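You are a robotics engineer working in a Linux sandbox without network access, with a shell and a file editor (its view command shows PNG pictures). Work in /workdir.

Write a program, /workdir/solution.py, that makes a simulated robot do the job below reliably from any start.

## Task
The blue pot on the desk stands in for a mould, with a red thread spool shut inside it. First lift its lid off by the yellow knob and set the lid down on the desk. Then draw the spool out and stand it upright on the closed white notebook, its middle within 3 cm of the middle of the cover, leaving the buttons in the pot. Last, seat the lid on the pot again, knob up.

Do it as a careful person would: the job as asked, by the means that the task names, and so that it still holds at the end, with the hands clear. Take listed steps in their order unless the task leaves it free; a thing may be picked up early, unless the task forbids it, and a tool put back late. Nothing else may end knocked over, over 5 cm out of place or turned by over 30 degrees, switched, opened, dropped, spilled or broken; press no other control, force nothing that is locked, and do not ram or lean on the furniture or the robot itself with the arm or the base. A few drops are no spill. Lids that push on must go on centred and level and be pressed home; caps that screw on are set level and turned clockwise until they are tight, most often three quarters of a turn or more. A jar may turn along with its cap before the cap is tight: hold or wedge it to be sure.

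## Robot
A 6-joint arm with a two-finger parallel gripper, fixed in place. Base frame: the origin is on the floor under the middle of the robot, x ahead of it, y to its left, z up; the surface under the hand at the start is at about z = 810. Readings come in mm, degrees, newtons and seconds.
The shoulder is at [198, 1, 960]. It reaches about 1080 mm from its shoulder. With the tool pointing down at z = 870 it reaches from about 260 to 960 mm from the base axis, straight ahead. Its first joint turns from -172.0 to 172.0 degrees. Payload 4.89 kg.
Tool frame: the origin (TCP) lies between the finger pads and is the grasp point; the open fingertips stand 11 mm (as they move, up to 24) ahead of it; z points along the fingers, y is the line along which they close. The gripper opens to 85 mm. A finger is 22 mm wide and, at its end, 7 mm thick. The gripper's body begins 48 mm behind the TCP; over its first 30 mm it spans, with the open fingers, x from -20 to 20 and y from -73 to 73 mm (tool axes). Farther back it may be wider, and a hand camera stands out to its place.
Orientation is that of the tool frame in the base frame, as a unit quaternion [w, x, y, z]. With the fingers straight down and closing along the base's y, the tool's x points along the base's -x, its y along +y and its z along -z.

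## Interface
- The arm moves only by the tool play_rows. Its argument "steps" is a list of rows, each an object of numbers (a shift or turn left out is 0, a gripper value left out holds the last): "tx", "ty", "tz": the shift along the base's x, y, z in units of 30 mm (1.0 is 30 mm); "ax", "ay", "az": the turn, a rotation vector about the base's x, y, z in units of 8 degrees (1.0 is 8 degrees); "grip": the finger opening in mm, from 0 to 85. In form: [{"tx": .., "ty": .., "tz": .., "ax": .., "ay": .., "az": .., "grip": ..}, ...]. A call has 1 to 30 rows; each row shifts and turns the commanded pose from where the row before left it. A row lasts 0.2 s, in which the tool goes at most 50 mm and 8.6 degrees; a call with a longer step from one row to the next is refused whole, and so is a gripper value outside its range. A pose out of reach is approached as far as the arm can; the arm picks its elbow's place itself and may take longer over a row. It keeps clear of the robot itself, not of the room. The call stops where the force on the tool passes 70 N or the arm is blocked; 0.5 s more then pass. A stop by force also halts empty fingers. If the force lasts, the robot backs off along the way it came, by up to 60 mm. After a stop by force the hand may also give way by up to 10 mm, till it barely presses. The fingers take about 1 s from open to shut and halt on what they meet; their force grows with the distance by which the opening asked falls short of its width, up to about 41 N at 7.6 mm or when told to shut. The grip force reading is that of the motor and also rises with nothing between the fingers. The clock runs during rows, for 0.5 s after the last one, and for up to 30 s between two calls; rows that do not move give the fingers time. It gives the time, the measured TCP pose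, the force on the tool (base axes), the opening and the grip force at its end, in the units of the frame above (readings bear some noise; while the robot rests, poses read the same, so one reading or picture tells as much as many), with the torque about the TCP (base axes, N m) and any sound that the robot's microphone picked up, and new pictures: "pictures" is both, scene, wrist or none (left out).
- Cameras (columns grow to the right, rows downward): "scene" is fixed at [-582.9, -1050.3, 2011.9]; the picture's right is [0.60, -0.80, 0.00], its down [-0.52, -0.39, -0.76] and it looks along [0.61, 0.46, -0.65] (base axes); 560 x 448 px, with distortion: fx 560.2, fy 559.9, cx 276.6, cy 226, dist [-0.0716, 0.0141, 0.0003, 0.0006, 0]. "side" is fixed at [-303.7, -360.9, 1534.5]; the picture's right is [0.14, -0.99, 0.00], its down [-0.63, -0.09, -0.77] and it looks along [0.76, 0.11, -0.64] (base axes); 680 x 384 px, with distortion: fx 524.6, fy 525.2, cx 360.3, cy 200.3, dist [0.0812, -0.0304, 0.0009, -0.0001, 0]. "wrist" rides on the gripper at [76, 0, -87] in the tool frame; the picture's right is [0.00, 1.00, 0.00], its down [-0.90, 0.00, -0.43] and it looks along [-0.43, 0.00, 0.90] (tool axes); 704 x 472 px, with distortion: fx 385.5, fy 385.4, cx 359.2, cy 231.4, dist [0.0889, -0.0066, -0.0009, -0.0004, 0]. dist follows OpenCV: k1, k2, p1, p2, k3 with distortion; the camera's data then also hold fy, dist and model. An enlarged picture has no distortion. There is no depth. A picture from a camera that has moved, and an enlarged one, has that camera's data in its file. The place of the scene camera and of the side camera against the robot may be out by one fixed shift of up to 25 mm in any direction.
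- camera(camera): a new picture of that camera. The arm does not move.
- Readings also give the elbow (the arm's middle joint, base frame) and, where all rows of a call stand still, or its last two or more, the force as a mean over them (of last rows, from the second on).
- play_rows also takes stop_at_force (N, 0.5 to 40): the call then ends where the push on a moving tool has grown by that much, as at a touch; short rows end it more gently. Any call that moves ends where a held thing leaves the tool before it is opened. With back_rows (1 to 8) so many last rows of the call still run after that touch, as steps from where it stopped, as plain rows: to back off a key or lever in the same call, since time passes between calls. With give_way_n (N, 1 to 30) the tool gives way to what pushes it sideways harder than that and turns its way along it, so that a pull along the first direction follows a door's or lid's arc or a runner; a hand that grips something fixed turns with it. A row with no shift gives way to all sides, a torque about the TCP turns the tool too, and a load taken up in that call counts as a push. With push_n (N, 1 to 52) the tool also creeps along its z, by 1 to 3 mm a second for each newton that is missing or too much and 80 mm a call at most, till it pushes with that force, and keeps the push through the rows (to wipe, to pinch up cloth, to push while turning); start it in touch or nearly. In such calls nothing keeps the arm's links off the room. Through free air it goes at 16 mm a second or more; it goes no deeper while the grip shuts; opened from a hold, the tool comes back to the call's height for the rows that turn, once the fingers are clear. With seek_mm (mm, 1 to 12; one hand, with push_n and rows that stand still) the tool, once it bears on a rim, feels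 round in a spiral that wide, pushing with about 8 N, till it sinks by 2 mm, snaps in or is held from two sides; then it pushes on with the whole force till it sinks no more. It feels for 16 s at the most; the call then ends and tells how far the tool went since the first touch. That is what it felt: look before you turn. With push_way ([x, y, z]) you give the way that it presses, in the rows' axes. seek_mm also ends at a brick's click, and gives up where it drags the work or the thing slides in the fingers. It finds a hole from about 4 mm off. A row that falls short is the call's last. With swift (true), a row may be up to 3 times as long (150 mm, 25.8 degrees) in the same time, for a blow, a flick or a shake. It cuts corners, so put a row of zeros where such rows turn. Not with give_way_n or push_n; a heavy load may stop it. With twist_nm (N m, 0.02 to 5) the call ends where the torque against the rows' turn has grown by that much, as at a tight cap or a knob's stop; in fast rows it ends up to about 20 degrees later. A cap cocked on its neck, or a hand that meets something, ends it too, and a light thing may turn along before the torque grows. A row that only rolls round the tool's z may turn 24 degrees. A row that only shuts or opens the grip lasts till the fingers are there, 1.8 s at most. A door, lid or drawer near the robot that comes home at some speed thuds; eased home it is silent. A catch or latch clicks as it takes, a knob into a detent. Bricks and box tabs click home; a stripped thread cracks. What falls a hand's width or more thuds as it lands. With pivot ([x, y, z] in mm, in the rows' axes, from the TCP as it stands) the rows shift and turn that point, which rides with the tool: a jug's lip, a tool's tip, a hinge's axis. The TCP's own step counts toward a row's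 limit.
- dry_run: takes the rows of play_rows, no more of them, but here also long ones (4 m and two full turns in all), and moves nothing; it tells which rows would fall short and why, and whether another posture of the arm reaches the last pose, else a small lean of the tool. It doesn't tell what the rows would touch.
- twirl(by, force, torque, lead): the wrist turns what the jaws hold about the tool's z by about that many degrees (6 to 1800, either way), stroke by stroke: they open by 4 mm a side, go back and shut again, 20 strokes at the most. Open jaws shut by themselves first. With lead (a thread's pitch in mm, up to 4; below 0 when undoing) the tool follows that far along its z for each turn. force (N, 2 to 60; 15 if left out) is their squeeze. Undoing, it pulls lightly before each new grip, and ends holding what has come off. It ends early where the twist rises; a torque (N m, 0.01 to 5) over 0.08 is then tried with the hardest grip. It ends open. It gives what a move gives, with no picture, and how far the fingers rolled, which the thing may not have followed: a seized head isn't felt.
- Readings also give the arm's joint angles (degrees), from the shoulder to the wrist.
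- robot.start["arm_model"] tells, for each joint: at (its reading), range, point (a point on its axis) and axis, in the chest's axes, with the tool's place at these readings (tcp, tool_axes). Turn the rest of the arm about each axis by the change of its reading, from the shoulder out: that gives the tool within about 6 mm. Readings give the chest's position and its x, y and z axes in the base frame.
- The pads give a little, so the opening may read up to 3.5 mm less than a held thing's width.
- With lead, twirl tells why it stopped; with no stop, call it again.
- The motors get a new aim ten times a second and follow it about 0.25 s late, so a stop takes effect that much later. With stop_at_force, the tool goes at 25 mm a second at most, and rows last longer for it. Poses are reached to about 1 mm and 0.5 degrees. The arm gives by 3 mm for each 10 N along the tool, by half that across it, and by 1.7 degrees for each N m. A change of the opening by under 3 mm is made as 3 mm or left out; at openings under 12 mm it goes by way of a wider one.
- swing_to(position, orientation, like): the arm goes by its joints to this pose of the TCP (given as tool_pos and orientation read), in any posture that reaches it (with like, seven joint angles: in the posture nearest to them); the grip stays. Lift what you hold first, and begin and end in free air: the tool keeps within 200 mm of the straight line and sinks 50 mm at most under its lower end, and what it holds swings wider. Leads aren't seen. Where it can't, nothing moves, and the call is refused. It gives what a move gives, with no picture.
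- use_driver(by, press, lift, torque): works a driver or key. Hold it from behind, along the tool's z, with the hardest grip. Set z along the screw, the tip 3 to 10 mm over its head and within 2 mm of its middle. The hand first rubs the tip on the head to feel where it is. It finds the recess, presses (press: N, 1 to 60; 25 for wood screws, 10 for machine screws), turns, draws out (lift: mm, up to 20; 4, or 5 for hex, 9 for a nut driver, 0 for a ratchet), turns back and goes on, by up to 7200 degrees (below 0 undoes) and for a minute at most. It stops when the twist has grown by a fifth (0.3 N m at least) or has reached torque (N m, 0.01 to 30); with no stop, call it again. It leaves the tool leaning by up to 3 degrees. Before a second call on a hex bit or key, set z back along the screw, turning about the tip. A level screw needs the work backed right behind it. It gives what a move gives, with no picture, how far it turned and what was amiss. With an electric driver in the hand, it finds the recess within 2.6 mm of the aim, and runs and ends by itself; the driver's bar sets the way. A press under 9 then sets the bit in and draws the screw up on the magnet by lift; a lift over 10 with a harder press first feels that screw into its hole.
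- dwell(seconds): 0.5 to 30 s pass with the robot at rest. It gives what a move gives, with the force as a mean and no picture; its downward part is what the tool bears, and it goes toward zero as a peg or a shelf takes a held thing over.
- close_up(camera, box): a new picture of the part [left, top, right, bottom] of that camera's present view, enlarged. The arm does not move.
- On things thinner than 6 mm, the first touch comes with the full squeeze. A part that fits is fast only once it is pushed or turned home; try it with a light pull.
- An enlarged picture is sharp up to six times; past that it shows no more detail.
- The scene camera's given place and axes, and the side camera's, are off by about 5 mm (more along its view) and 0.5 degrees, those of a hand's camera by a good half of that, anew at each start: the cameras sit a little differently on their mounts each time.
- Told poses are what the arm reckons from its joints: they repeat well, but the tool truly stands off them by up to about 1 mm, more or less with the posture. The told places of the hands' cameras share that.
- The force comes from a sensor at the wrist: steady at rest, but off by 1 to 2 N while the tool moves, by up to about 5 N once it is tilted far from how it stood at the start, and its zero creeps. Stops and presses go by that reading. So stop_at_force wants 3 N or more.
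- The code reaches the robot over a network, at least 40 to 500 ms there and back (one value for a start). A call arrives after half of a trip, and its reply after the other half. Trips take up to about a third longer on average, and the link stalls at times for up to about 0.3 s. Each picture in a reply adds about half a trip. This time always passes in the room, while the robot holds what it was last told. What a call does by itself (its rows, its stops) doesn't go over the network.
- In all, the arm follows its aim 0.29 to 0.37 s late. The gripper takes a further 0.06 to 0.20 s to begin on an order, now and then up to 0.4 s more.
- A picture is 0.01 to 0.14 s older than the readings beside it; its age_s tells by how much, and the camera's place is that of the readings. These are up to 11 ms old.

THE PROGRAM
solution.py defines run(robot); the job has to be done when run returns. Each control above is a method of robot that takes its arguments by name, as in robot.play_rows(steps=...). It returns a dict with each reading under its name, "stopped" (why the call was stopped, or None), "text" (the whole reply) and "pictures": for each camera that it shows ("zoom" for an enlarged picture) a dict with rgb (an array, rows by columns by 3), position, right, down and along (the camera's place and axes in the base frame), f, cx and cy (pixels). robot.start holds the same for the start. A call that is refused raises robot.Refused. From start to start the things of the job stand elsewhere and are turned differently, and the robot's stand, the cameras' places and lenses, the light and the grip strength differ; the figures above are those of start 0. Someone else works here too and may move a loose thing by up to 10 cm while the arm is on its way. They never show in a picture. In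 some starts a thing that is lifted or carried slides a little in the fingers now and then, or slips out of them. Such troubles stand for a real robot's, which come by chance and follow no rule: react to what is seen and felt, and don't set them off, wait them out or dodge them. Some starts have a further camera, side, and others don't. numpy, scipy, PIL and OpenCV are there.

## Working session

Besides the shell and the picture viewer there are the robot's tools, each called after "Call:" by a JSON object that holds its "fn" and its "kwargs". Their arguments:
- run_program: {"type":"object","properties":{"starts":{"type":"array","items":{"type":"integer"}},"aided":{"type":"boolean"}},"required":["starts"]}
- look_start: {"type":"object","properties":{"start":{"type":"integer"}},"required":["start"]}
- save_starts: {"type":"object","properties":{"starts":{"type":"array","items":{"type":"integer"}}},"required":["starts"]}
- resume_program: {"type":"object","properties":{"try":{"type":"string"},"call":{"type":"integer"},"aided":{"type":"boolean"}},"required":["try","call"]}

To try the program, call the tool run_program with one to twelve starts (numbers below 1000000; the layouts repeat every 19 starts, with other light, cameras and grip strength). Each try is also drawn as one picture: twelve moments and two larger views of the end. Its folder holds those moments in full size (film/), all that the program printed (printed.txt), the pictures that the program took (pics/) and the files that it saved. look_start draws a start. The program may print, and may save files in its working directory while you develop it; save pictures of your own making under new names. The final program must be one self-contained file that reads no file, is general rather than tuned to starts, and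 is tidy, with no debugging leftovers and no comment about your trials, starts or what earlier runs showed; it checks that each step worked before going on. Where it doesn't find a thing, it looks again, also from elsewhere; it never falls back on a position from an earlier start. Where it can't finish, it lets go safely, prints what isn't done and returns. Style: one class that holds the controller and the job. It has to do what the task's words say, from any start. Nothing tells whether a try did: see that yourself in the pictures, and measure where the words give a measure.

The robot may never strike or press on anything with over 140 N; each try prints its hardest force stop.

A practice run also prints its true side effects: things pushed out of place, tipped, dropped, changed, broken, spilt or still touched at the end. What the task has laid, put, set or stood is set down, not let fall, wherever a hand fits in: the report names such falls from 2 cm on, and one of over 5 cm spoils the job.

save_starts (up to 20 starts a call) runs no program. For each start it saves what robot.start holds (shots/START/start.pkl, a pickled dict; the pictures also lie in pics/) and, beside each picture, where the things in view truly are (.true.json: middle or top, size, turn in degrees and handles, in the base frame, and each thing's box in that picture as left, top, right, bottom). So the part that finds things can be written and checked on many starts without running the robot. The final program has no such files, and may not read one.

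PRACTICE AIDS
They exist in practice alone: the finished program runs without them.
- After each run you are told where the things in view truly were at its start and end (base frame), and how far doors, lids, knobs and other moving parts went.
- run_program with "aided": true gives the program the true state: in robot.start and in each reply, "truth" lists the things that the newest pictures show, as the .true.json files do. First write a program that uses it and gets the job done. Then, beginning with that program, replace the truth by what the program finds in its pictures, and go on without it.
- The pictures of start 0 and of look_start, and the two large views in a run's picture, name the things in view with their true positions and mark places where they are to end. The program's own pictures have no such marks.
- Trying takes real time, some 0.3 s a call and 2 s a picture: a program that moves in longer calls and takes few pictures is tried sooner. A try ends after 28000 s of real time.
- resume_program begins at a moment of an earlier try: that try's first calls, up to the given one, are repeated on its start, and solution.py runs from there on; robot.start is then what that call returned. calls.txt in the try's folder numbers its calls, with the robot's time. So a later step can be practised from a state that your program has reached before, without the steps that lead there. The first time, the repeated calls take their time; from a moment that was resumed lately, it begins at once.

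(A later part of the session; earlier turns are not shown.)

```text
truly, at the end (base frame, mm): pot lid middle [757.0, -203.0, 835.0], turned -133.0 degrees; wall desk top top [583.0, -159.0, 810.0], turned -135.0 degrees; thread spool middle [359.0, -316.0, 850.0], turned -147.0 degrees; notebook middle [360.0, -315.0, 819.0], turned -67.0 degrees; pot middle [408.0, -426.0, 875.0], turned -134.0 degrees; crumpled tissue middle [248.0, -468.0, 957.0], turned -125.0 degrees; crumpled tissue middle [279.0, -535.0, 945.0], turned -161.0 degrees; crumpled tissue middle [272.0, -492.0, 904.0], turned -131.0 degrees; spare button middle [389.0, -411.0, 816.0], turned -76.0 degrees; spare button middle [390.0, -444.0, 816.0], turned -134.0 degrees; spare button middle [427.0, -444.0, 816.0], turned -114.0 degrees; spare button middle [424.0, -408.0, 816.0], turned -95.0 degrees; desk bin middle [261.0, -498.0, 882.0], turned -127.0 degrees; notebook cover middle [361.0, -317.0, 828.0], turned to -0.0 degrees (shut 0.0, open 170.0); crumpled tissue middle [261.0, -497.0, 847.0], turned -135.0 degrees; remote control middle [296.0, -250.0, 819.0], turned -60.0 degrees
truly, parts that move: remote plus key slides from 0 (shut) to 2 (open) mm: -0 at the start, -0 to -0 on the way, -0 at the end; remote minus key slides from 0 (shut) to 2 (open) mm: -0 at the start, -0 to -0 on the way, -0 at the end; notebook cover turns from 0 (shut) to 170 (open) degrees: -0 at the start, -0 to -0 on the way, -0 at the end; remote power key slides from 0 (shut) to 2 (open) mm: -0 at the start, -0 to -0 on the way, -0 at the end; right desk drawer slides from 0 (shut) to 290 (open) mm: 0 at the start, 0 to 0 on the way, 0 at the end; left desk drawer slides from 0 (shut) to 290 (open)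 mm: 0 at the start, 0 to 0 on the way, 0 at the end
8.6, -427.2, 1005.3] Fz=0.6 g=45.2/0.1   
atknob t=19.4 [408.4, -427.0, 989.1] Fz=0.6 g=45.2/0.1   
shut t=20.9 [408.4, -426.9, 989.1] Fz=0.6 g=22.4/40.3   
lidup t=22.4 [408.2, -426.6, 1025.3] Fz=-0.4 g=22.4/39.5  [('pot lid', [408.0, -426.0, 996.0], -135.0, 0)] 
lidover t=25.6 [681.2, -202.6, 1025.0] Fz=0.0 g=22.4/39.5  [('pot lid', [681.0, -202.0, 996.0], -135.0, 0)] 
lidlow t=27.3 [681.5, -203.0, 875.3] Fz=-0.4 g=22.0/39.8  [('pot lid', [680.0, -203.0, 847.0], -137.0, 3)] 
liddown t=28.9 [681.3, -202.9, 866.2] Fz=0.6 g=22.0/40.0 stopped in row 5: the force on the tool chang [('pot lid', [680.0, -203.0, 838.0], -137.0, 3)] 
lidleft t=32.3 [680.4, -202.5, 1045.0] Fz=0.0 g=49.6/0.1  [('pot lid', [681.0, -202.0, 835.0], -137.0, 0)] 
pot0 t=35.5 [407.8, -427.0, 1044.4] Fz=-0.2 g=49.6/0.0  [('thread spool', [409.0, -426.0, 839.0], -135.0, 0)] 
pot1 t=36.8 [408.0, -427.0, 979.5] Fz=0.3 g=33.5/0.0   
    [[392.0, -442.0, 816.0], [426.0, -442.0, 816.0], [391.0, -411.0, 816.0], [424.0, -408.0, 816.0]]
pot2 t=38.1 [408.6, -426.6, 899.7] Fz=0.1 g=33.5/0.0   
pot3 t=41.0 [408.6, -426.6, 879.0] Fz=1.1 g=33.5/0.1   
pinch t=42.7 [408.5, -426.6, 877.7] Fz=0.2 g=27.6/17.8   
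lift0 t=44.0 [408.7, -426.5, 890.1] Fz=-0.6 g=27.6/17.3  [('thread spool', [408.0, -426.0, 850.0], -134.0, 0)] 
lift1 t=45.8 [408.4, -426.6, 1029.7] Fz=-0.2 g=27.6/17.1  [('thread spool', [408.0, -426.0, 990.0], -134.0, 0)] 
book0 t=47.5 [359.6, -315.6, 1029.2] Fz=0.1 g=27.6/17.5  [('thread spool', [359.0, -315.0, 989.0], -148.0, 0)] 
book1 t=49.4 [359.5, -316.0, 904.3] Fz=-0.2 g=27.6/17.5  [('thread spool', [359.0, -316.0, 864.0], -147.0, 0)] 
book2 t=51.4 [359.7, -316.4, 890.1] Fz=1.0 g=27.6/17.1 stopped in row 7: the force on the tool chang [('thread spool', [359.0, -316.0, 850.0], -147.0, 0)] 
open t=52.8 [359.7, -316.4, 890.1] Fz=0.8 g=44.8/0.1   
book3 t=54.7 [359.4, -315.4, 1044.6] Fz=-0.1 g=44.8/0.0   
pot4 t=56.4 [407.3, -427.2, 1044.4] Fz=0.0 g=44.8/0.1   
lid0 t=59.6 [681.5, -202.4, 1044.7] Fz=0.0 g=44.8/0.0   
lid1 t=61.3 [681.3, -203.0, 900.3] Fz=0.0 g=44.8/0.0  [('pot lid', [741.0, -187.0, 835.0], -137.0, 0)] 
lid2 t=62.8 [741.5, -187.3, 863.6] Fz=-0.2 g=44.8/0.1  [('pot lid', [761.0, -192.0, 835.0], -134.0, 0)] 
lid3 t=66.1 [740.3, -187.6, 1024.9] Fz=-0.7 g=0.0/29.0  [('pot lid', [757.0, -203.0, 835.0], -133.0, 0)] 
lid4 t=69.7 [407.5, -427.3, 1024.6] Fz=0.4 g=0.0/29.0   
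lid5 t=73.1 [407.7, -427.4, 974.6] Fz=0.1 g=0.0/28.9   
end t=76.1 [407.4, -426.6, 1044.6] Fz=-0.2 g=50.0/0.1

start 5: the program ran to its end; ended at 84 s after 39 calls; force stops 0; side effects: none; picture: runs/007_start5/film.png
truly, at the start (base frame, mm): pot lid middle [515.0, -390.0, 960.0], turned -135.0 degrees; wall desk top top [689.0, -124.0, 810.0], turned -135.0 degrees; notebook middle [467.0, -279.0, 819.0], turned -67.0 degrees; pot middle [515.0, -390.0, 875.0], turned -135.0 degrees; crumpled tissue middle [354.0, -432.0, 957.0], turned -125.0 degrees; crumpled tissue middle [385.0, -499.0, 945.0], turned -161.0 degrees; crumpled tissue middle [378.0, -457.0, 904.0], turned -131.0 degrees; desk bin middle [367.0, -463.0, 882.0], turned -127.0 degrees
truly, at the end (base frame, mm): pot lid middle [783.0, -167.0, 835.0], turned -150.0 degrees; wall desk top top [689.0, -124.0, 810.0], turned -135.0 degrees; thread spool middle [467.0, -280.0, 850.0], turned -147.0 degrees; notebook middle [467.0, -279.0, 819.0], turned -67.0 degrees; pot middle [515.0, -391.0, 875.0], turned -135.0 degrees; crumpled tissue middle [354.0, -432.0, 957.0], turned -125.0 degrees; crumpled tissue middle [385.0, -499.0, 945.0], turned -161.0 degrees; crumpled tissue middle [378.0, -457.0, 904.0], turned -131.0 degrees; spare button middle [497.0, -375.0, 816.0], turned -75.0 degrees; spare button middle [497.0, -408.0, 816.0], turned -135.0 degrees; spare button middle [532.0, -407.0, 816.0], turned -115.0 degrees; spare button middle [530.0, -373.0, 816.0], turned -95.0 degrees; desk bin middle [367.0, -463.0, 882.0], turned -127.0 degrees; notebook cover middle [468.0, -282.0, 828.0], turned to -0.0 degrees (shut 0.0, open 170.0); crumpled tissue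 middle [367.0, -461.0, 847.0], turned -135.0 degrees; remote plus key middle [396.0, -230.0, 829.0], slid to -0.0 (shut 0.0, open 2.0)
truly, parts that move: remote plus key slides from 0 (shut) to 2 (open) mm: -0 at the start, -0 to -0 on the way, -0 at the end; remote minus key slides from 0 (shut) to 2 (open) mm: -0 at the start, -0 to -0 on the way, -0 at the end; remote power key slides from 0 (shut) to 2 (open) mm: -0 at the start, -0 to -0 on the way, -0 at the end; notebook cover turns from 0 (shut) to 170 (open) degrees: -0 at the start, -0 to -0 on the way, -0 at the end; right desk drawer slides from 0 (shut) to 290 (open) mm: 0 at the start, 0 to 0 on the way, 0 at the end; left desk drawer slides from 0 (shut) to 290 (open) mm: 0 at the start, 0 to 0 on the way, 0 at the end
-390.6, 1044.8] Fz=0.9 g=85.3/0.1   
cal3 t=20.3 [514.2, -390.6, 1004.3] Fz=-0.4 g=45.2/0.1   
atknob t=21.5 [514.3, -390.7, 989.0] Fz=1.5 g=45.2/0.1   
shut t=23.1 [514.3, -390.7, 988.5] Fz=0.8 g=22.4/22.6   
lidup t=24.8 [514.1, -390.4, 1024.0] Fz=-0.4 g=22.1/23.4  [('pot lid', [514.0, -391.0, 996.0], -135.0, 2)] 
lidover t=28.2 [786.9, -166.6, 1024.6] Fz=-0.6 g=22.1/22.9  [('pot lid', [786.0, -167.0, 997.0], -135.0, 2)] 
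lidlow t=30.2 [786.7, -167.2, 874.3] Fz=-0.3 g=22.1/23.2  [('pot lid', [786.0, -168.0, 847.0], -135.0, 2)] 
liddown t=32.0 [786.9, -167.0, 864.2] Fz=0.4 g=22.1/22.5 stopped in row 6: the force on the tool chang [('pot lid', [786.0, -168.0, 837.0], -135.0, 2)] 
lidleft t=35.9 [786.9, -166.8, 1045.8] Fz=-0.2 g=50.4/0.0  [('pot lid', [787.0, -168.0, 835.0], -135.0, 0)] 
pot0 t=39.3 [513.5, -390.0, 1045.7] Fz=-0.2 g=50.4/0.1  [('thread spool', [515.0, -390.0, 839.0], -135.0, 0)] 
pot1 t=40.9 [513.9, -390.1, 980.4] Fz=0.4 g=34.3/0.0   
    [[498.0, -407.0, 816.0], [497.0, -375.0, 816.0], [532.0, -406.0, 816.0], [530.0, -373.0, 816.0]]
pot2 t=42.4 [514.5, -390.7, 899.8] Fz=0.6 g=34.3/0.2   
pot3 t=45.7 [514.4, -390.6, 879.4] Fz=2.9 g=34.3/0.0   
pinch t=47.7 [514.2, -390.6, 879.2] Fz=0.4 g=28.1/16.5   
lift0 t=49.3 [514.4, -390.4, 890.4] Fz=0.0 g=28.1/16.8  [('thread spool', [514.0, -391.0, 849.0], -135.0, 1)] 
lift1 t=51.3 [514.3, -390.2, 1030.4] Fz=-0.6 g=28.1/16.9  [('thread spool', [515.0, -390.0, 990.0], -135.0, 1)] 
book0 t=53.2 [465.8, -279.3, 1030.4] Fz=-0.3 g=28.1/16.6  [('thread spool', [466.0, -280.0, 989.0], -148.0, 1)] 
book1 t=55.2 [466.5, -279.7, 905.4] Fz=0.1 g=28.1/16.8  [('thread spool', [467.0, -280.0, 865.0], -148.0, 1)] 
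book2 t=57.5 [467.0, -279.9, 891.1] Fz=1.2 g=28.1/17.3 stopped in row 7: the force on the tool chang [('thread spool', [467.0, -280.0, 850.0], -148.0, 1)] 
open t=59.0 [465.9, -279.7, 891.0] Fz=1.0 g=44.7/0.0   
book3 t=61.2 [465.4, -279.1, 1044.8] Fz=0.4 g=44.7/0.1   
pot4 t=63.2 [513.9, -391.6, 1044.0] Fz=-0.1 g=44.7/0.0   
lid0 t=66.5 [786.2, -167.7, 1044.5] Fz=0.1 g=44.7/0.1   
lid1 t=68.5 [786.5, -168.1, 899.5] Fz=1.3 g=44.7/0.0   
lid2 t=69.9 [786.7, -168.3, 863.3] Fz=1.1 g=44.7/0.2   
lid3 t=73.5 [786.1, -168.2, 1021.6] Fz=0.9 g=0.0/17.2 stopped in row 6: the held thing left the too [('pot lid', [783.0, -167.0, 835.0], -150.0, 0)] 
lid4 t=76.9 [513.4, -391.4, 1025.3] Fz=0.5 g=0.0/17.1   
lid5 t=80.7 [513.9, -391.3, 975.5] Fz=1.2 g=0.0/16.7   
end t=84.2 [513.4, -390.9, 1045.0] Fz=0.4 g=49.9/0.0

start 7: the program ran to its end; ended at 87 s after 39 calls; force stops 0; side effects: none; picture: runs/007_start7/film.png
truly, at the start (base frame, mm): pot lid middle [409.0, -426.0, 960.0], turned -135.0 degrees; wall desk top top [583.0, -159.0, 810.0], turned -135.0 degrees; notebook middle [360.0, -315.0, 819.0], turned -67.0 degrees; pot middle [409.0, -426.0, 875.0], turned -135.0 degrees; crumpled tissue middle [248.0, -468.0, 957.0], turned -125.0 degrees; remote plus key middle [290.0, -266.0, 829.0], slid to -0.0 (shut 0.0, open 2.0); notebook cover middle [361.0, -317.0, 828.0], turned to -0.0 degrees (shut 0.0, open 170.0); remote power key middle [303.0, -246.0, 829.0], slid to -0.0 (shut 0.0, open 2.0); crumpled tissue middle [272.0, -492.0, 904.0], turned -131.0 degrees; crumpled tissue middle [279.0, -535.0, 945.0], turned -161.0 degrees; remote minus key middle [279.0, -248.0, 829.0], slid to -0.0 (shut 0.0, open 2.0); remote control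 middle [296.0, -250.0, 819.0], turned -60.0 degrees; desk bin middle [261.0, -498.0, 882.0], turned -127.0 degrees; crumpled tissue middle [261.0, -497.0, 847.0], turned -135.0 degrees; swab box lid middle [419.0, -115.0, 837.0], turned -147.0 degrees; swab box middle [419.0, -115.0, 822.0], turned -147.0 degrees
truly, at the end (base frame, mm): pot lid middle [408.0, -427.0, 960.0], turned -131.0 degrees; wall desk top top [583.0, -159.0, 810.0], turned -135.0 degrees; thread spool middle [360.0, -315.0, 850.0], turned -147.0 degrees; notebook middle [360.0, -315.0, 819.0], turned -67.0 degrees; pot middle [409.0, -426.0, 875.0], turned -135.0 degrees; crumpled tissue middle [248.0, -468.0, 957.0], turned -125.0 degrees; crumpled tissue middle [279.0, -535.0, 945.0], turned -161.0 degrees; crumpled tissue middle [272.0, -492.0, 904.0], turned -131.0 degrees; desk bin middle [261.0, -498.0, 882.0], turned -127.0 degrees; notebook cover middle [361.0, -317.0, 828.0], turned to -0.0 degrees (shut 0.0, open 170.0); remote plus key middle [290.0, -266.0, 829.0], slid to -0.0 (shut 0.0, open 2.0); remote power key middle [303.0, -246.0, 829.0], slid to -0.0 (shut 0.0, open 2.0); remote control middle [296.0, -250.0, 819.0], turned -60.0 degrees; remote minus key middle [279.0, -248.0, 829.0], slid to -0.0 (shut 0.0, open 2.0); lip balm middle [511.0, -180.0, 817.0], turned -147.0 degrees; right desk drawer middle [325.0, -302.0, 707.0], slid to 0.0 (shut 0.0, open 290.0)
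truly, parts that move: remote plus key slides from 0 (shut) to 2 (open) mm: -0 at the start, -0 to -0 on the way, -0 at the end; notebook cover turns from 0 (shut) to 170 (open) degrees: -0 at the start, -0 to -0 on the way, -0 at the end; remote power key slides from 0 (shut) to 2 (open) mm: -0 at the start, -0 to -0 on the way, -0 at the end; remote minus key slides from 0 (shut) to 2 (open) mm: -0 at the start, -0 to -0 on the way, -0 at the end; right desk drawer slides from 0 (shut) to 290 (open) mm: 0 at the start, 0 to 0 on the way, 0 at the end; left desk drawer slides from 0 (shut) to 290 (open) mm: 0 at the start, 0 to 0 on the way, 0 at the end
08.4, -426.5, 1004.9] Fz=0.4 g=45.1/0.0   
atknob t=20.6 [408.3, -426.5, 989.2] Fz=0.4 g=45.1/0.0   
shut t=22.5 [408.2, -426.4, 988.8] Fz=0.5 g=22.4/42.6   
lidup t=24.4 [408.1, -426.3, 1025.0] Fz=-0.5 g=22.4/42.7  [('pot lid', [408.0, -426.0, 996.0], -135.0, 0)] 
lidover t=27.9 [680.9, -201.6, 1025.2] Fz=-0.6 g=22.1/42.4  [('pot lid', [681.0, -203.0, 997.0], -131.0, 2)] 
lidlow t=30.0 [681.4, -202.2, 875.0] Fz=0.4 g=22.1/42.8  [('pot lid', [681.0, -203.0, 847.0], -131.0, 2)] 
liddown t=32.1 [681.2, -202.4, 863.8] Fz=0.0 g=22.1/42.5 stopped in row 7: the force on the tool chang [('pot lid', [681.0, -203.0, 836.0], -131.0, 1)] 
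lidleft t=36.2 [680.6, -202.1, 1046.0] Fz=-0.3 g=50.4/0.0   
pot0 t=39.7 [408.5, -426.3, 1045.6] Fz=0.0 g=50.4/0.0  [('thread spool', [409.0, -426.0, 839.0], -135.0, 0)] 
pot1 t=41.4 [408.3, -426.6, 980.2] Fz=0.3 g=34.4/0.0   
    [[392.0, -442.0, 816.0], [391.0, -411.0, 816.0], [426.0, -442.0, 816.0], [424.0, -408.0, 816.0]]
pot2 t=43.0 [408.8, -426.1, 900.9] Fz=0.5 g=34.4/0.1   
pot3 t=46.5 [408.7, -426.3, 879.4] Fz=2.0 g=34.4/0.0   
pinch t=48.8 [408.7, -426.3, 879.1] Fz=0.6 g=28.0/20.9   
lift0 t=50.5 [408.7, -426.3, 890.6] Fz=-1.1 g=28.0/20.6  [('thread spool', [409.0, -426.0, 849.0], -135.0, 1)] 
lift1 t=52.6 [408.6, -426.4, 1030.6] Fz=-0.2 g=28.0/20.6  [('thread spool', [409.0, -426.0, 989.0], -135.0, 1)] 
book0 t=54.7 [359.8, -315.2, 1030.1] Fz=0.4 g=28.0/20.2  [('thread spool', [360.0, -315.0, 989.0], -148.0, 1)] 
book1 t=56.8 [359.6, -314.9, 905.1] Fz=0.2 g=28.0/20.4  [('thread spool', [360.0, -315.0, 864.0], -148.0, 1)] 
book2 t=59.1 [360.0, -315.4, 891.6] Fz=1.6 g=28.0/20.8 stopped in row 7: the force on the tool chang [('thread spool', [360.0, -315.0, 850.0], -148.0, 1)] 
open t=60.8 [360.0, -315.4, 891.6] Fz=1.1 g=44.8/0.0   
book3 t=63.1 [359.1, -315.0, 1044.8] Fz=-0.7 g=44.8/0.0   
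pot4 t=65.2 [408.8, -426.4, 1044.8] Fz=0.9 g=44.8/0.0   
lid0 t=68.7 [680.5, -203.3, 1044.5] Fz=-0.3 g=44.8/0.0   
lid1 t=70.8 [680.7, -203.7, 900.4] Fz=1.0 g=44.8/0.0   
lid2 t=72.3 [680.6, -203.3, 863.7] Fz=0.6 g=44.8/0.0   
lid3 t=76.2 [680.5, -203.4, 1024.5] Fz=0.0 g=22.1/42.8  [('pot lid', [680.0, -204.0, 996.0], -131.0, 0)] 
lid4 t=79.8 [408.2, -426.8, 1024.9] Fz=-0.2 g=22.1/42.9  [('pot lid', [408.0, -427.0, 996.0], -131.0, 0)] 
lid5 t=83.1 [408.5, -427.1, 988.7] Fz=0.8 g=22.1/42.7 stopped in row 6: the force on the tool chang [('pot lid', [408.0, -427.0, 960.0], -131.0, 0)] 
end t=86.4 [408.2, -426.3, 1044.8] Fz=-0.4 g=50.4/0.0

start 8: the program ran to its end; ended at 90 s after 39 calls; force stops 0; side effects: none; picture: runs/007_start8/film.png
truly, at the start (base frame, mm): pot lid middle [515.0, -390.0, 960.0], turned -135.0 degrees; wall desk top top [689.0, -124.0, 810.0], turned -135.0 degrees; notebook middle [467.0, -279.0, 819.0], turned -67.0 degrees; pot middle [515.0, -390.0, 875.0], turned -135.0 degrees; crumpled tissue middle [354.0, -432.0, 957.0], turned -125.0 degrees; crumpled tissue middle [385.0, -499.0, 945.0], turned -161.0 degrees; crumpled tissue middle [378.0, -457.0, 904.0], turned -131.0 degrees; desk bin middle [367.0, -463.0, 882.0], turned -127.0 degrees; crumpled tissue middle [367.0, -461.0, 847.0], turned -135.0 degrees; remote plus key middle [396.0, -230.0, 829.0], slid to -0.0 (shut 0.0, open 2.0); remote minus key middle [385.0, -212.0, 829.0], slid to -0.0 (shut 0.0, open 2.0); remote power key middle [409.0, -211.0, 829.0], slid to -0.0 (shut 0.0, open 2.0); remote control middle [402.0, -215.0, 819.0], turned -60.0 degrees; notebook cover middle [468.0, -282.0, 828.0], turned to -0.0 degrees (shut 0.0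, open 170.0); swab box lid middle [525.0, -80.0, 837.0], turned -147.0 degrees; swab box middle [525.0, -80.0, 822.0], turned -147.0 degrees
truly, at the end (base frame, mm): pot lid middle [514.0, -390.0, 960.0], turned -135.0 degrees; wall desk top top [689.0, -124.0, 810.0], turned -135.0 degrees; thread spool middle [466.0, -279.0, 850.0], turned -145.0 degrees; notebook middle [467.0, -279.0, 819.0], turned -67.0 degrees; pot middle [515.0, -390.0, 875.0], turned -135.0 degrees; crumpled tissue middle [354.0, -432.0, 957.0], turned -125.0 degrees; crumpled tissue middle [385.0, -499.0, 945.0], turned -161.0 degrees; crumpled tissue middle [378.0, -457.0, 904.0], turned -131.0 degrees; desk bin middle [367.0, -463.0, 882.0], turned -127.0 degrees; notebook cover middle [468.0, -282.0, 828.0], turned to -0.0 degrees (shut 0.0, open 170.0); crumpled tissue middle [367.0, -461.0, 847.0], turned -135.0 degrees; remote plus key middle [396.0, -230.0, 829.0], slid to -0.0 (shut 0.0, open 2.0); remote power key middle [409.0, -211.0, 829.0], slid to -0.0 (shut 0.0, open 2.0); remote control middle [402.0, -215.0, 819.0], turned -60.0 degrees; remote minus key middle [385.0, -212.0, 829.0], slid to -0.0 (shut 0.0, open 2.0); lip balm middle [617.0, -144.0, 817.0], turned -147.0 degrees
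truly, parts that move: remote plus key slides from 0 (shut) to 2 (open) mm: -0 at the start, -0 to -0 on the way, -0 at the end; remote minus key slides from 0 (shut) to 2 (open) mm: -0 at the start, -0 to -0 on the way, -0 at the end; remote power key slides from 0 (shut) to 2 (open) mm: -0 at the start, -0 to -0 on the way, -0 at the end; notebook cover turns from 0 (shut) to 170 (open) degrees: -0 at the start, -0 to -0 on the way, -0 at the end
[514.8, -390.6, 1004.5] Fz=0.6 g=45.1/0.0   
atknob t=21.7 [514.9, -390.8, 989.1] Fz=0.9 g=45.1/0.1   
shut t=23.8 [514.8, -390.7, 988.6] Fz=0.8 g=22.4/39.8   
lidup t=25.8 [514.7, -390.3, 1024.5] Fz=-0.6 g=22.4/40.0  [('pot lid', [515.0, -390.0, 996.0], -135.0, 0)] 
lidover t=29.3 [786.8, -166.5, 1025.0] Fz=-0.3 g=22.4/40.0  [('pot lid', [787.0, -167.0, 997.0], -135.0, 0)] 
lidlow t=31.5 [786.8, -166.8, 875.0] Fz=0.4 g=22.4/39.9  [('pot lid', [787.0, -167.0, 847.0], -135.0, 0)] 
liddown t=33.6 [787.0, -166.9, 863.2] Fz=1.7 g=22.4/39.7 stopped in row 7: the force on the tool chang [('pot lid', [787.0, -167.0, 835.0], -135.0, 0)] 
lidleft t=37.8 [787.0, -167.1, 1045.0] Fz=-0.2 g=50.0/0.0   
pot0 t=41.3 [514.0, -390.2, 1045.1] Fz=0.1 g=50.0/0.1  [('thread spool', [515.0, -390.0, 839.0], -135.0, 0)] 
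pot1 t=43.0 [514.4, -390.5, 980.6] Fz=0.2 g=33.9/0.1   
    [[497.0, -375.0, 816.0], [498.0, -407.0, 816.0], [530.0, -373.0, 816.0], [532.0, -406.0, 816.0]]
pot2 t=44.9 [514.7, -390.6, 900.2] Fz=0.4 g=33.9/0.1   
pot3 t=48.4 [514.5, -390.8, 879.0] Fz=2.1 g=33.9/0.0   
pinch t=50.0 [514.4, -390.7, 878.6] Fz=0.4 g=28.0/18.9   
lift0 t=51.7 [514.6, -390.5, 889.9] Fz=-0.5 g=28.0/18.4  [('thread spool', [515.0, -390.0, 850.0], -135.0, 0)] 
lift1 t=54.6 [514.7, -390.3, 1029.9] Fz=-0.4 g=27.6/16.3  [('thread spool', [515.0, -391.0, 989.0], -132.0, 1)] 
book0 t=56.8 [466.6, -279.1, 1029.4] Fz=0.5 g=27.6/16.5  [('thread spool', [467.0, -280.0, 989.0], -145.0, 1)] 
book1 t=59.0 [466.2, -279.2, 905.2] Fz=0.4 g=27.6/17.1  [('thread spool', [467.0, -280.0, 865.0], -145.0, 1)] 
book2 t=61.4 [466.1, -278.9, 890.8] Fz=2.0 g=27.6/17.1 stopped in row 7: the force on the tool chang [('thread spool', [466.0, -279.0, 850.0], -145.0, 0)] 
open t=63.1 [466.1, -278.9, 890.8] Fz=1.2 g=44.8/0.0   
book3 t=65.5 [466.4, -279.0, 1044.8] Fz=-0.7 g=44.8/0.0   
pot4 t=67.6 [514.6, -389.9, 1044.6] Fz=0.5 g=44.8/0.1   
lid0 t=71.2 [786.5, -166.9, 1044.8] Fz=0.7 g=44.8/0.1   
lid1 t=73.3 [787.1, -167.5, 900.1] Fz=0.6 g=44.8/0.0   
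lid2 t=75.0 [786.6, -167.2, 864.4] Fz=1.4 g=44.8/0.1   
lid3 t=79.1 [786.8, -167.2, 1024.8] Fz=-0.4 g=22.4/40.3  [('pot lid', [787.0, -167.0, 995.0], -135.0, 0)] 
lid4 t=82.6 [514.2, -390.2, 1025.0] Fz=0.0 g=22.4/39.6  [('pot lid', [514.0, -390.0, 996.0], -135.0, 0)] 
lid5 t=86.2 [514.4, -390.5, 989.3] Fz=1.6 g=22.4/39.9 stopped in row 7: the force on the tool chang [('pot lid', [514.0, -390.0, 960.0], -135.0, 0)] 
end t=89.6 [514.1, -390.1, 1044.8] Fz=0.1 g=50.0/0.1

start 11: the program ran to its end; ended at 77 s after 39 calls; force stops 0; side effects: none; picture: runs/007_start11/film.png
truly, at the start (base frame, mm): pot lid middle [515.0, -390.0, 960.0], turned -135.0 degrees; wall desk top top [689.0, -124.0, 810.0], turned -135.0 degrees; notebook middle [467.0, -279.0, 819.0], turned -67.0 degrees; pot middle [515.0, -390.0, 875.0], turned -135.0 degrees; swab box lid middle [525.0, -80.0, 837.0], turned -147.0 degrees; lip balm middle [617.0, -144.0, 817.0], turned -147.0 degrees; notebook cover middle [468.0, -282.0, 828.0], turned to -0.0 degrees (shut 0.0, open 170.0); swab box middle [525.0, -80.0, 822.0], turned -147.0 degrees; remote power key middle [409.0, -211.0, 829.0], slid to -0.0 (shut 0.0, open 2.0); remote plus key middle [396.0, -230.0, 829.0], slid to -0.0 (shut 0.0, open 2.0); remote minus key middle [385.0, -212.0, 829.0], slid to -0.0 (shut 0.0, open 2.0); remote control middle [402.0, -215.0, 819.0], turned -60.0 degrees; crumpled tissue middle [354.0, -432.0, 957.0], turned -125.0 degrees; crumpled tissue middle [378.0, -457.0, 904.0], turned -131.0 degrees; crumpled tissue middle [385.0, -499.0, 945.0], turned -161.0 degrees; desk bin middle [367.0, -463.0, 882.0], turned -127.0 degrees
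truly, at the end (base frame, mm): pot lid middle [515.0, -390.0, 960.0], turned -135.0 degrees; wall desk top top [689.0, -124.0, 810.0], turned -135.0 degrees; thread spool middle [466.0, -280.0, 850.0], turned -145.0 degrees; notebook middle [467.0, -279.0, 819.0], turned -67.0 degrees; pot middle [515.0, -390.0, 875.0], turned -135.0 degrees; crumpled tissue middle [354.0, -432.0, 957.0], turned -125.0 degrees; crumpled tissue middle [385.0, -499.0, 945.0], turned -161.0 degrees; crumpled tissue middle [378.0, -457.0, 904.0], turned -131.0 degrees; desk bin middle [367.0, -463.0, 882.0], turned -127.0 degrees; notebook cover middle [468.0, -282.0, 828.0], turned to -0.0 degrees (shut 0.0, open 170.0); crumpled tissue middle [367.0, -461.0, 847.0], turned -135.0 degrees; remote plus key middle [396.0, -230.0, 829.0], slid to -0.0 (shut 0.0, open 2.0); remote power key middle [409.0, -211.0, 829.0], slid to -0.0 (shut 0.0, open 2.0); remote control middle [402.0, -215.0, 819.0], turned -60.0 degrees; remote minus key middle [385.0, -212.0, 829.0], slid to -0.0 (shut 0.0, open 2.0); lip balm middle [617.0, -144.0, 817.0], turned -147.0 degrees
truly, parts that move: notebook cover turns from 0 (shut) to 170 (open) degrees: -0 at the start, -0 to -0 on the way, -0 at the end; remote power key slides from 0 (shut) to 2 (open) mm: -0 at the start, -0 to -0 on the way, -0 at the end; remote plus key slides from 0 (shut) to 2 (open) mm: -0 at the start, -0 to -0 on the way, -0 at the end; remote minus key slides from 0 (shut) to 2 (open) mm: -0 at the start, -0 to -0 on the way, -0 at the end; right desk drawer slides from 0 (shut) to 290 (open) mm: 0 at the start, 0 to 0 on the way, 0 at the end; light switch turns from -5 (shut) to 5 (open) degrees: 5 at the start, 5 to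 5 on the way, 5 at the end; left desk drawer slides from 0 (shut) to 290 (open) mm: 0 at the start, 0 to 0 on the way, 0 at the end
90.6, 1004.8] Fz=0.6 g=45.2/0.0   
atknob t=19.1 [514.4, -390.5, 989.0] Fz=0.5 g=45.2/0.0   
shut t=20.7 [514.4, -390.5, 989.2] Fz=0.5 g=22.4/39.3   
lidup t=22.3 [514.1, -390.1, 1025.0] Fz=-0.8 g=22.4/38.6  [('pot lid', [515.0, -390.0, 996.0], -135.0, 0)] 
lidover t=25.5 [786.5, -166.6, 1024.4] Fz=-0.6 g=22.4/39.1  [('pot lid', [787.0, -166.0, 995.0], -135.0, 0)] 
lidlow t=27.2 [786.6, -167.1, 874.2] Fz=-0.1 g=22.4/38.8  [('pot lid', [787.0, -167.0, 845.0], -135.0, 0)] 
liddown t=29.1 [786.7, -166.8, 864.3] Fz=1.1 g=22.4/39.1 stopped in row 7: the force on the tool chang [('pot lid', [787.0, -166.0, 835.0], -135.0, 0)] 
lidleft t=32.8 [786.2, -166.9, 1044.9] Fz=-0.4 g=50.2/0.0   
pot0 t=36.0 [513.9, -390.2, 1044.6] Fz=-0.1 g=50.2/0.1  [('thread spool', [515.0, -390.0, 839.0], -135.0, 0)] 
pot1 t=37.4 [513.8, -389.8, 979.7] Fz=-0.1 g=34.0/0.2   
    [[497.0, -375.0, 816.0], [531.0, -373.0, 816.0], [498.0, -407.0, 816.0], [532.0, -406.0, 816.0]]
pot2 t=38.8 [513.9, -390.4, 899.3] Fz=0.5 g=34.0/0.0   
pot3 t=41.7 [514.3, -390.6, 879.6] Fz=2.8 g=34.0/0.2   
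pinch t=43.1 [514.0, -390.3, 877.7] Fz=0.4 g=28.1/18.7   
lift0 t=44.4 [513.9, -390.1, 889.7] Fz=-0.8 g=28.1/18.7  [('thread spool', [515.0, -390.0, 850.0], -135.0, 0)] 
lift1 t=46.9 [513.9, -390.0, 1029.4] Fz=-0.6 g=28.1/16.1  [('thread spool', [515.0, -390.0, 990.0], -135.0, 1)] 
book0 t=49.4 [466.1, -279.3, 1029.1] Fz=-0.4 g=27.7/18.9  [('thread spool', [467.0, -280.0, 990.0], -145.0, 1)] 
book1 t=51.1 [466.6, -279.6, 904.5] Fz=-0.1 g=27.7/18.5  [('thread spool', [467.0, -280.0, 865.0], -145.0, 2)] 
book2 t=53.2 [466.2, -279.8, 889.9] Fz=0.5 g=27.7/19.0 stopped in row 7: the force on the tool chang [('thread spool', [467.0, -280.0, 851.0], -145.0, 2)] 
open t=54.5 [466.2, -279.8, 889.9] Fz=0.3 g=44.9/0.1   
book3 t=56.5 [465.8, -278.8, 1045.6] Fz=-0.5 g=44.9/0.1   
pot4 t=58.3 [513.7, -390.2, 1045.4] Fz=-0.2 g=44.9/0.1   
lid0 t=61.4 [785.9, -165.2, 1045.5] Fz=-0.2 g=44.9/0.0   
lid1 t=63.2 [786.7, -165.9, 900.0] Fz=0.3 g=44.9/0.1   
lid2 t=64.4 [786.4, -166.0, 864.2] Fz=-0.1 g=44.9/0.1   
lid3 t=67.9 [786.4, -165.6, 1025.3] Fz=-1.0 g=22.4/38.3  [('pot lid', [787.0, -166.0, 996.0], -135.0, 0)] 
lid4 t=71.1 [514.4, -390.3, 1025.2] Fz=-0.6 g=22.4/38.6  [('pot lid', [515.0, -390.0, 996.0], -135.0, 0)] 
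lid5 t=73.9 [514.2, -390.1, 989.1] Fz=0.9 g=22.4/39.3 stopped in row 6: the force on the tool chang [('pot lid', [515.0, -390.0, 960.0], -135.0, 0)] 
end t=76.7 [513.8, -389.8, 1045.0] Fz=-0.4 g=50.2/0.0

start 13: the program ran to its end; ended at 77 s after 39 calls; force stops 0; side effects: none; picture: runs/007_start13/film.png
truly, at the start (base frame, mm): pot lid middle [409.0, -426.0, 960.0], turned -135.0 degrees; wall desk top top [583.0, -159.0, 810.0], turned -135.0 degrees; notebook middle [360.0, -315.0, 819.0], turned -67.0 degrees; pot middle [409.0, -426.0, 875.0], turned -135.0 degrees; swab box lid middle [419.0, -115.0, 837.0], turned -147.0 degrees; lip balm middle [511.0, -180.0, 817.0], turned -147.0 degrees; swab box middle [419.0, -115.0, 822.0], turned -147.0 degrees; mid-length used cotton swab middle [631.0, 19.0, 812.0], turned -19.0 degrees; short used cotton swab middle [610.0, 76.0, 812.0], turned -116.0 degrees; short used cotton swab middle [703.0, 62.0, 812.0], turned -107.0 degrees; phone charger middle [799.0, -15.0, 825.0], turned -141.0 degrees; long used cotton swab middle [725.0, 83.0, 812.0], turned -99.0 degrees; remote power key middle [303.0, -246.0, 829.0], slid to -0.0 (shut 0.0, open 2.0); notebook cover middle [361.0, -317.0, 828.0], turned to -0.0 degrees (shut 0.0, open 170.0); remote control middle [296.0, -250.0, 819.0], turned -60.0 degrees; remote minus key middle [279.0, -248.0, 829.0], slid to -0.0 (shut 0.0, open 2.0)
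truly, at the end (base frame, mm): pot lid middle [407.0, -426.0, 960.0], turned -133.0 degrees; wall desk top top [583.0, -159.0, 810.0], turned -135.0 degrees; thread spool middle [360.0, -316.0, 850.0], turned -149.0 degrees; notebook middle [360.0, -315.0, 819.0], turned -67.0 degrees; pot middle [408.0, -426.0, 875.0], turned -135.0 degrees; crumpled tissue middle [248.0, -468.0, 957.0], turned -125.0 degrees; crumpled tissue middle [279.0, -535.0, 945.0], turned -161.0 degrees; crumpled tissue middle [272.0, -492.0, 904.0], turned -131.0 degrees; desk bin middle [261.0, -498.0, 882.0], turned -127.0 degrees; notebook cover middle [361.0, -317.0, 828.0], turned to -0.0 degrees (shut 0.0, open 170.0); crumpled tissue middle [261.0, -497.0, 847.0], turned -135.0 degrees; remote plus key middle [290.0, -266.0, 829.0], slid to -0.0 (shut 0.0, open 2.0); remote power key middle [303.0, -246.0, 829.0], slid to -0.0 (shut 0.0, open 2.0); remote control middle [296.0, -250.0, 819.0], turned -60.0 degrees; remote minus key middle [279.0, -248.0, 829.0], slid to -0.0 (shut 0.0, open 2.0); lip balm middle [511.0, -180.0, 817.0], turned -147.0 degrees
truly, parts that move: remote power key slides from 0 (shut) to 2 (open) mm: -0 at the start, -0 to -0 on the way, -0 at the end; notebook cover turns from 0 (shut) to 170 (open) degrees: -0 at the start, -0 to -0 on the way, -0 at the end; remote minus key slides from 0 (shut) to 2 (open) mm: -0 at the start, -0 to -0 on the way, -0 at the end; remote plus key slides from 0 (shut) to 2 (open) mm: -0 at the start, -0 to -0 on the way, -0 at the end; right desk drawer slides from 0 (shut) to 290 (open) mm: 0 at the start, 0 to 0 on the way, 0 at the end; left desk drawer slides from 0 (shut) to 290 (open) mm: 0 at the start, 0 to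 0 on the way, 0 at the end
7, -426.5, 1005.2] Fz=0.2 g=45.3/0.0   
atknob t=20.4 [408.9, -426.7, 988.9] Fz=0.5 g=45.3/0.1   
shut t=21.9 [409.1, -426.3, 988.9] Fz=0.3 g=22.3/34.9   
lidup t=23.5 [408.9, -426.2, 1025.0] Fz=-0.8 g=22.3/34.8  [('pot lid', [408.0, -426.0, 996.0], -135.0, 0)] 
lidover t=26.7 [681.6, -201.5, 1025.4] Fz=-0.2 g=22.3/34.9  [('pot lid', [681.0, -202.0, 997.0], -135.0, 0)] 
lidlow t=28.5 [681.3, -201.7, 875.2] Fz=-0.1 g=22.3/35.0  [('pot lid', [681.0, -202.0, 846.0], -135.0, 0)] 
liddown t=30.4 [681.4, -201.7, 863.8] Fz=0.7 g=22.3/34.8 stopped in row 7: the force on the tool chang [('pot lid', [681.0, -202.0, 835.0], -135.0, 0)] 
lidleft t=34.0 [681.4, -201.7, 1045.3] Fz=-0.7 g=49.9/0.1   
pot0 t=37.2 [408.4, -426.1, 1045.0] Fz=0.4 g=49.9/0.2  [('thread spool', [409.0, -426.0, 839.0], -135.0, 0)] 
pot1 t=38.6 [408.7, -425.8, 979.8] Fz=0.2 g=34.1/0.1   
    [[392.0, -442.0, 816.0], [426.0, -442.0, 816.0], [391.0, -411.0, 816.0], [424.0, -408.0, 816.0]]
pot2 t=40.0 [408.9, -426.2, 899.7] Fz=0.0 g=34.1/0.0   
pot3 t=42.9 [408.9, -426.3, 878.7] Fz=0.1 g=34.1/0.1   
pinch t=44.5 [408.9, -426.2, 878.6] Fz=0.0 g=27.9/20.0   
lift0 t=45.9 [409.0, -426.3, 889.7] Fz=-0.3 g=27.9/19.9  [('thread spool', [409.0, -427.0, 849.0], -136.0, 1)] 
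lift1 t=47.7 [408.7, -425.8, 1029.9] Fz=-0.5 g=27.9/20.1  [('thread spool', [408.0, -426.0, 989.0], -136.0, 1)] 
book0 t=49.5 [359.7, -314.7, 1029.4] Fz=-0.8 g=27.9/19.8  [('thread spool', [359.0, -315.0, 989.0], -149.0, 1)] 
book1 t=51.2 [360.0, -315.5, 904.5] Fz=1.0 g=27.9/19.8  [('thread spool', [360.0, -316.0, 864.0], -149.0, 1)] 
book2 t=53.2 [360.3, -315.8, 891.2] Fz=1.3 g=27.9/20.1 stopped in row 7: the force on the tool chang [('thread spool', [360.0, -316.0, 850.0], -149.0, 1)] 
open t=54.6 [360.3, -315.8, 891.2] Fz=0.2 g=45.0/0.0   
book3 t=56.6 [359.8, -315.2, 1044.9] Fz=-0.8 g=45.0/0.1   
pot4 t=58.4 [408.0, -426.5, 1044.2] Fz=-0.2 g=45.0/0.0   
lid0 t=61.6 [681.7, -201.3, 1044.9] Fz=0.3 g=45.0/0.0   
lid1 t=63.4 [681.5, -201.7, 899.7] Fz=0.2 g=45.0/0.0   
lid2 t=64.5 [681.6, -201.8, 863.8] Fz=-0.1 g=45.0/0.0   
lid3 t=68.0 [681.6, -202.0, 1024.9] Fz=-0.7 g=22.3/34.3  [('pot lid', [681.0, -202.0, 996.0], -135.0, 0)] 
lid4 t=71.2 [407.5, -426.5, 1024.6] Fz=-0.4 g=22.3/34.5  [('pot lid', [407.0, -426.0, 996.0], -133.0, 2)] 
lid5 t=74.2 [408.2, -426.4, 988.5] Fz=1.1 g=22.3/35.5 stopped in row 7: the force on the tool chang [('pot lid', [407.0, -426.0, 960.0], -133.0, 0)] 
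end t=76.9 [408.0, -426.1, 1044.7] Fz=0.1 g=49.9/0.1

start 16: the program ran to its end; ended at 78 s after 39 calls; force stops 0; side effects: none; picture: runs/007_start16/film.png
truly, at the start (base frame, mm): pot lid middle [515.0, -390.0, 960.0], turned -135.0 degrees; wall desk top top [689.0, -124.0, 810.0], turned -135.0 degrees; notebook middle [467.0, -279.0, 819.0], turned -67.0 degrees; pot middle [515.0, -390.0, 875.0], turned -135.0 degrees; swab box lid middle [525.0, -80.0, 837.0], turned -147.0 degrees; swab box middle [525.0, -80.0, 822.0], turned -147.0 degrees; lip balm middle [617.0, -144.0, 817.0], turned -147.0 degrees; remote power key middle [409.0, -211.0, 829.0], slid to -0.0 (shut 0.0, open 2.0); remote minus key middle [385.0, -212.0, 829.0], slid to -0.0 (shut 0.0, open 2.0); short used cotton swab middle [716.0, 112.0, 812.0], turned -116.0 degrees; remote control middle [402.0, -215.0, 819.0], turned -60.0 degrees; remote plus key middle [396.0, -230.0, 829.0], slid to -0.0 (shut 0.0, open 2.0); mid-length used cotton swab middle [738.0, 55.0, 812.0], turned -19.0 degrees
truly, at the end (base frame, mm): pot lid middle [715.0, -253.0, 835.0], turned -140.0 degrees; wall desk top top [689.0, -124.0, 810.0], turned -135.0 degrees; thread spool middle [471.0, -275.0, 850.0], turned -145.0 degrees; notebook middle [467.0, -279.0, 819.0], turned -67.0 degrees; pot middle [515.0, -391.0, 875.0], turned -135.0 degrees; crumpled tissue middle [354.0, -432.0, 957.0], turned -125.0 degrees; crumpled tissue middle [385.0, -499.0, 945.0], turned -161.0 degrees; crumpled tissue middle [378.0, -457.0, 904.0], turned -131.0 degrees; spare button middle [533.0, -408.0, 816.0], turned -116.0 degrees; spare button middle [497.0, -408.0,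 816.0], turned -135.0 degrees; spare button middle [496.0, -375.0, 816.0], turned -75.0 degrees; spare button middle [531.0, -373.0, 816.0], turned -95.0 degrees; desk bin middle [367.0, -463.0, 882.0], turned -127.0 degrees; notebook cover middle [468.0, -282.0, 828.0], turned to -0.0 degrees (shut 0.0, open 170.0); remote plus key middle [396.0, -230.0, 829.0], slid to -0.0 (shut 0.0, open 2.0); remote power key middle [409.0, -211.0, 829.0], slid to -0.0 (shut 0.0, open 2.0)
truly, parts that move: remote power key slides from 0 (shut) to 2 (open) mm: -0 at the start, -0 to -0 on the way, -0 at the end; remote minus key slides from 0 (shut) to 2 (open) mm: -0 at the start, -0 to -0 on the way, -0 at the end; remote plus key slides from 0 (shut) to 2 (open) mm: -0 at the start, -0 to -0 on the way, -0 at the end; notebook cover turns from 0 (shut) to 170 (open) degrees: -0 at the start, -0 to -0 on the way, -0 at the end; right desk drawer slides from 0 (shut) to 290 (open) mm: 0 at the start, 0 to 0 on the way, 0 at the end; left desk drawer slides from 0 (shut) to 290 (open) mm: 0 at the start, 0 to 0 on the way, 0 at the end
Fz=0.0 g=85.2/0.0   
cal3 t=19.5 [514.6, -390.6, 1004.3] Fz=0.4 g=45.2/0.1   
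atknob t=20.5 [514.5, -391.1, 988.4] Fz=0.0 g=45.2/0.0   
shut t=22.1 [514.5, -391.0, 988.8] Fz=-0.1 g=22.4/31.7   
lidup t=23.7 [514.9, -390.7, 1025.1] Fz=-0.3 g=22.4/31.2  [('pot lid', [514.0, -391.0, 996.0], -135.0, 0)] 
lidover t=26.9 [787.3, -167.5, 1024.9] Fz=-1.1 g=22.4/31.7  [('pot lid', [787.0, -168.0, 996.0], -135.0, 0)] 
lidlow t=28.7 [787.2, -167.3, 875.2] Fz=-0.5 g=22.4/32.2  [('pot lid', [787.0, -168.0, 846.0], -135.0, 0)] 
liddown t=30.6 [787.4, -167.6, 863.8] Fz=-0.1 g=22.4/31.7 stopped in row 6: the force on the tool chang [('pot lid', [787.0, -168.0, 835.0], -135.0, 0)] 
lidleft t=34.2 [787.0, -167.4, 1045.0] Fz=0.0 g=50.4/0.0   
pot0 t=37.4 [513.9, -390.6, 1045.6] Fz=0.0 g=50.4/0.0  [('thread spool', [515.0, -390.0, 839.0], -135.0, 0)] 
pot1 t=38.8 [514.5, -391.0, 980.3] Fz=-0.5 g=34.4/0.1   
    [[498.0, -407.0, 816.0], [497.0, -375.0, 816.0], [532.0, -406.0, 816.0], [531.0, -373.0, 816.0]]
pot2 t=40.2 [515.0, -390.9, 899.6] Fz=0.1 g=34.4/0.0   
pot3 t=43.1 [515.2, -390.8, 879.1] Fz=0.5 g=34.4/0.0   
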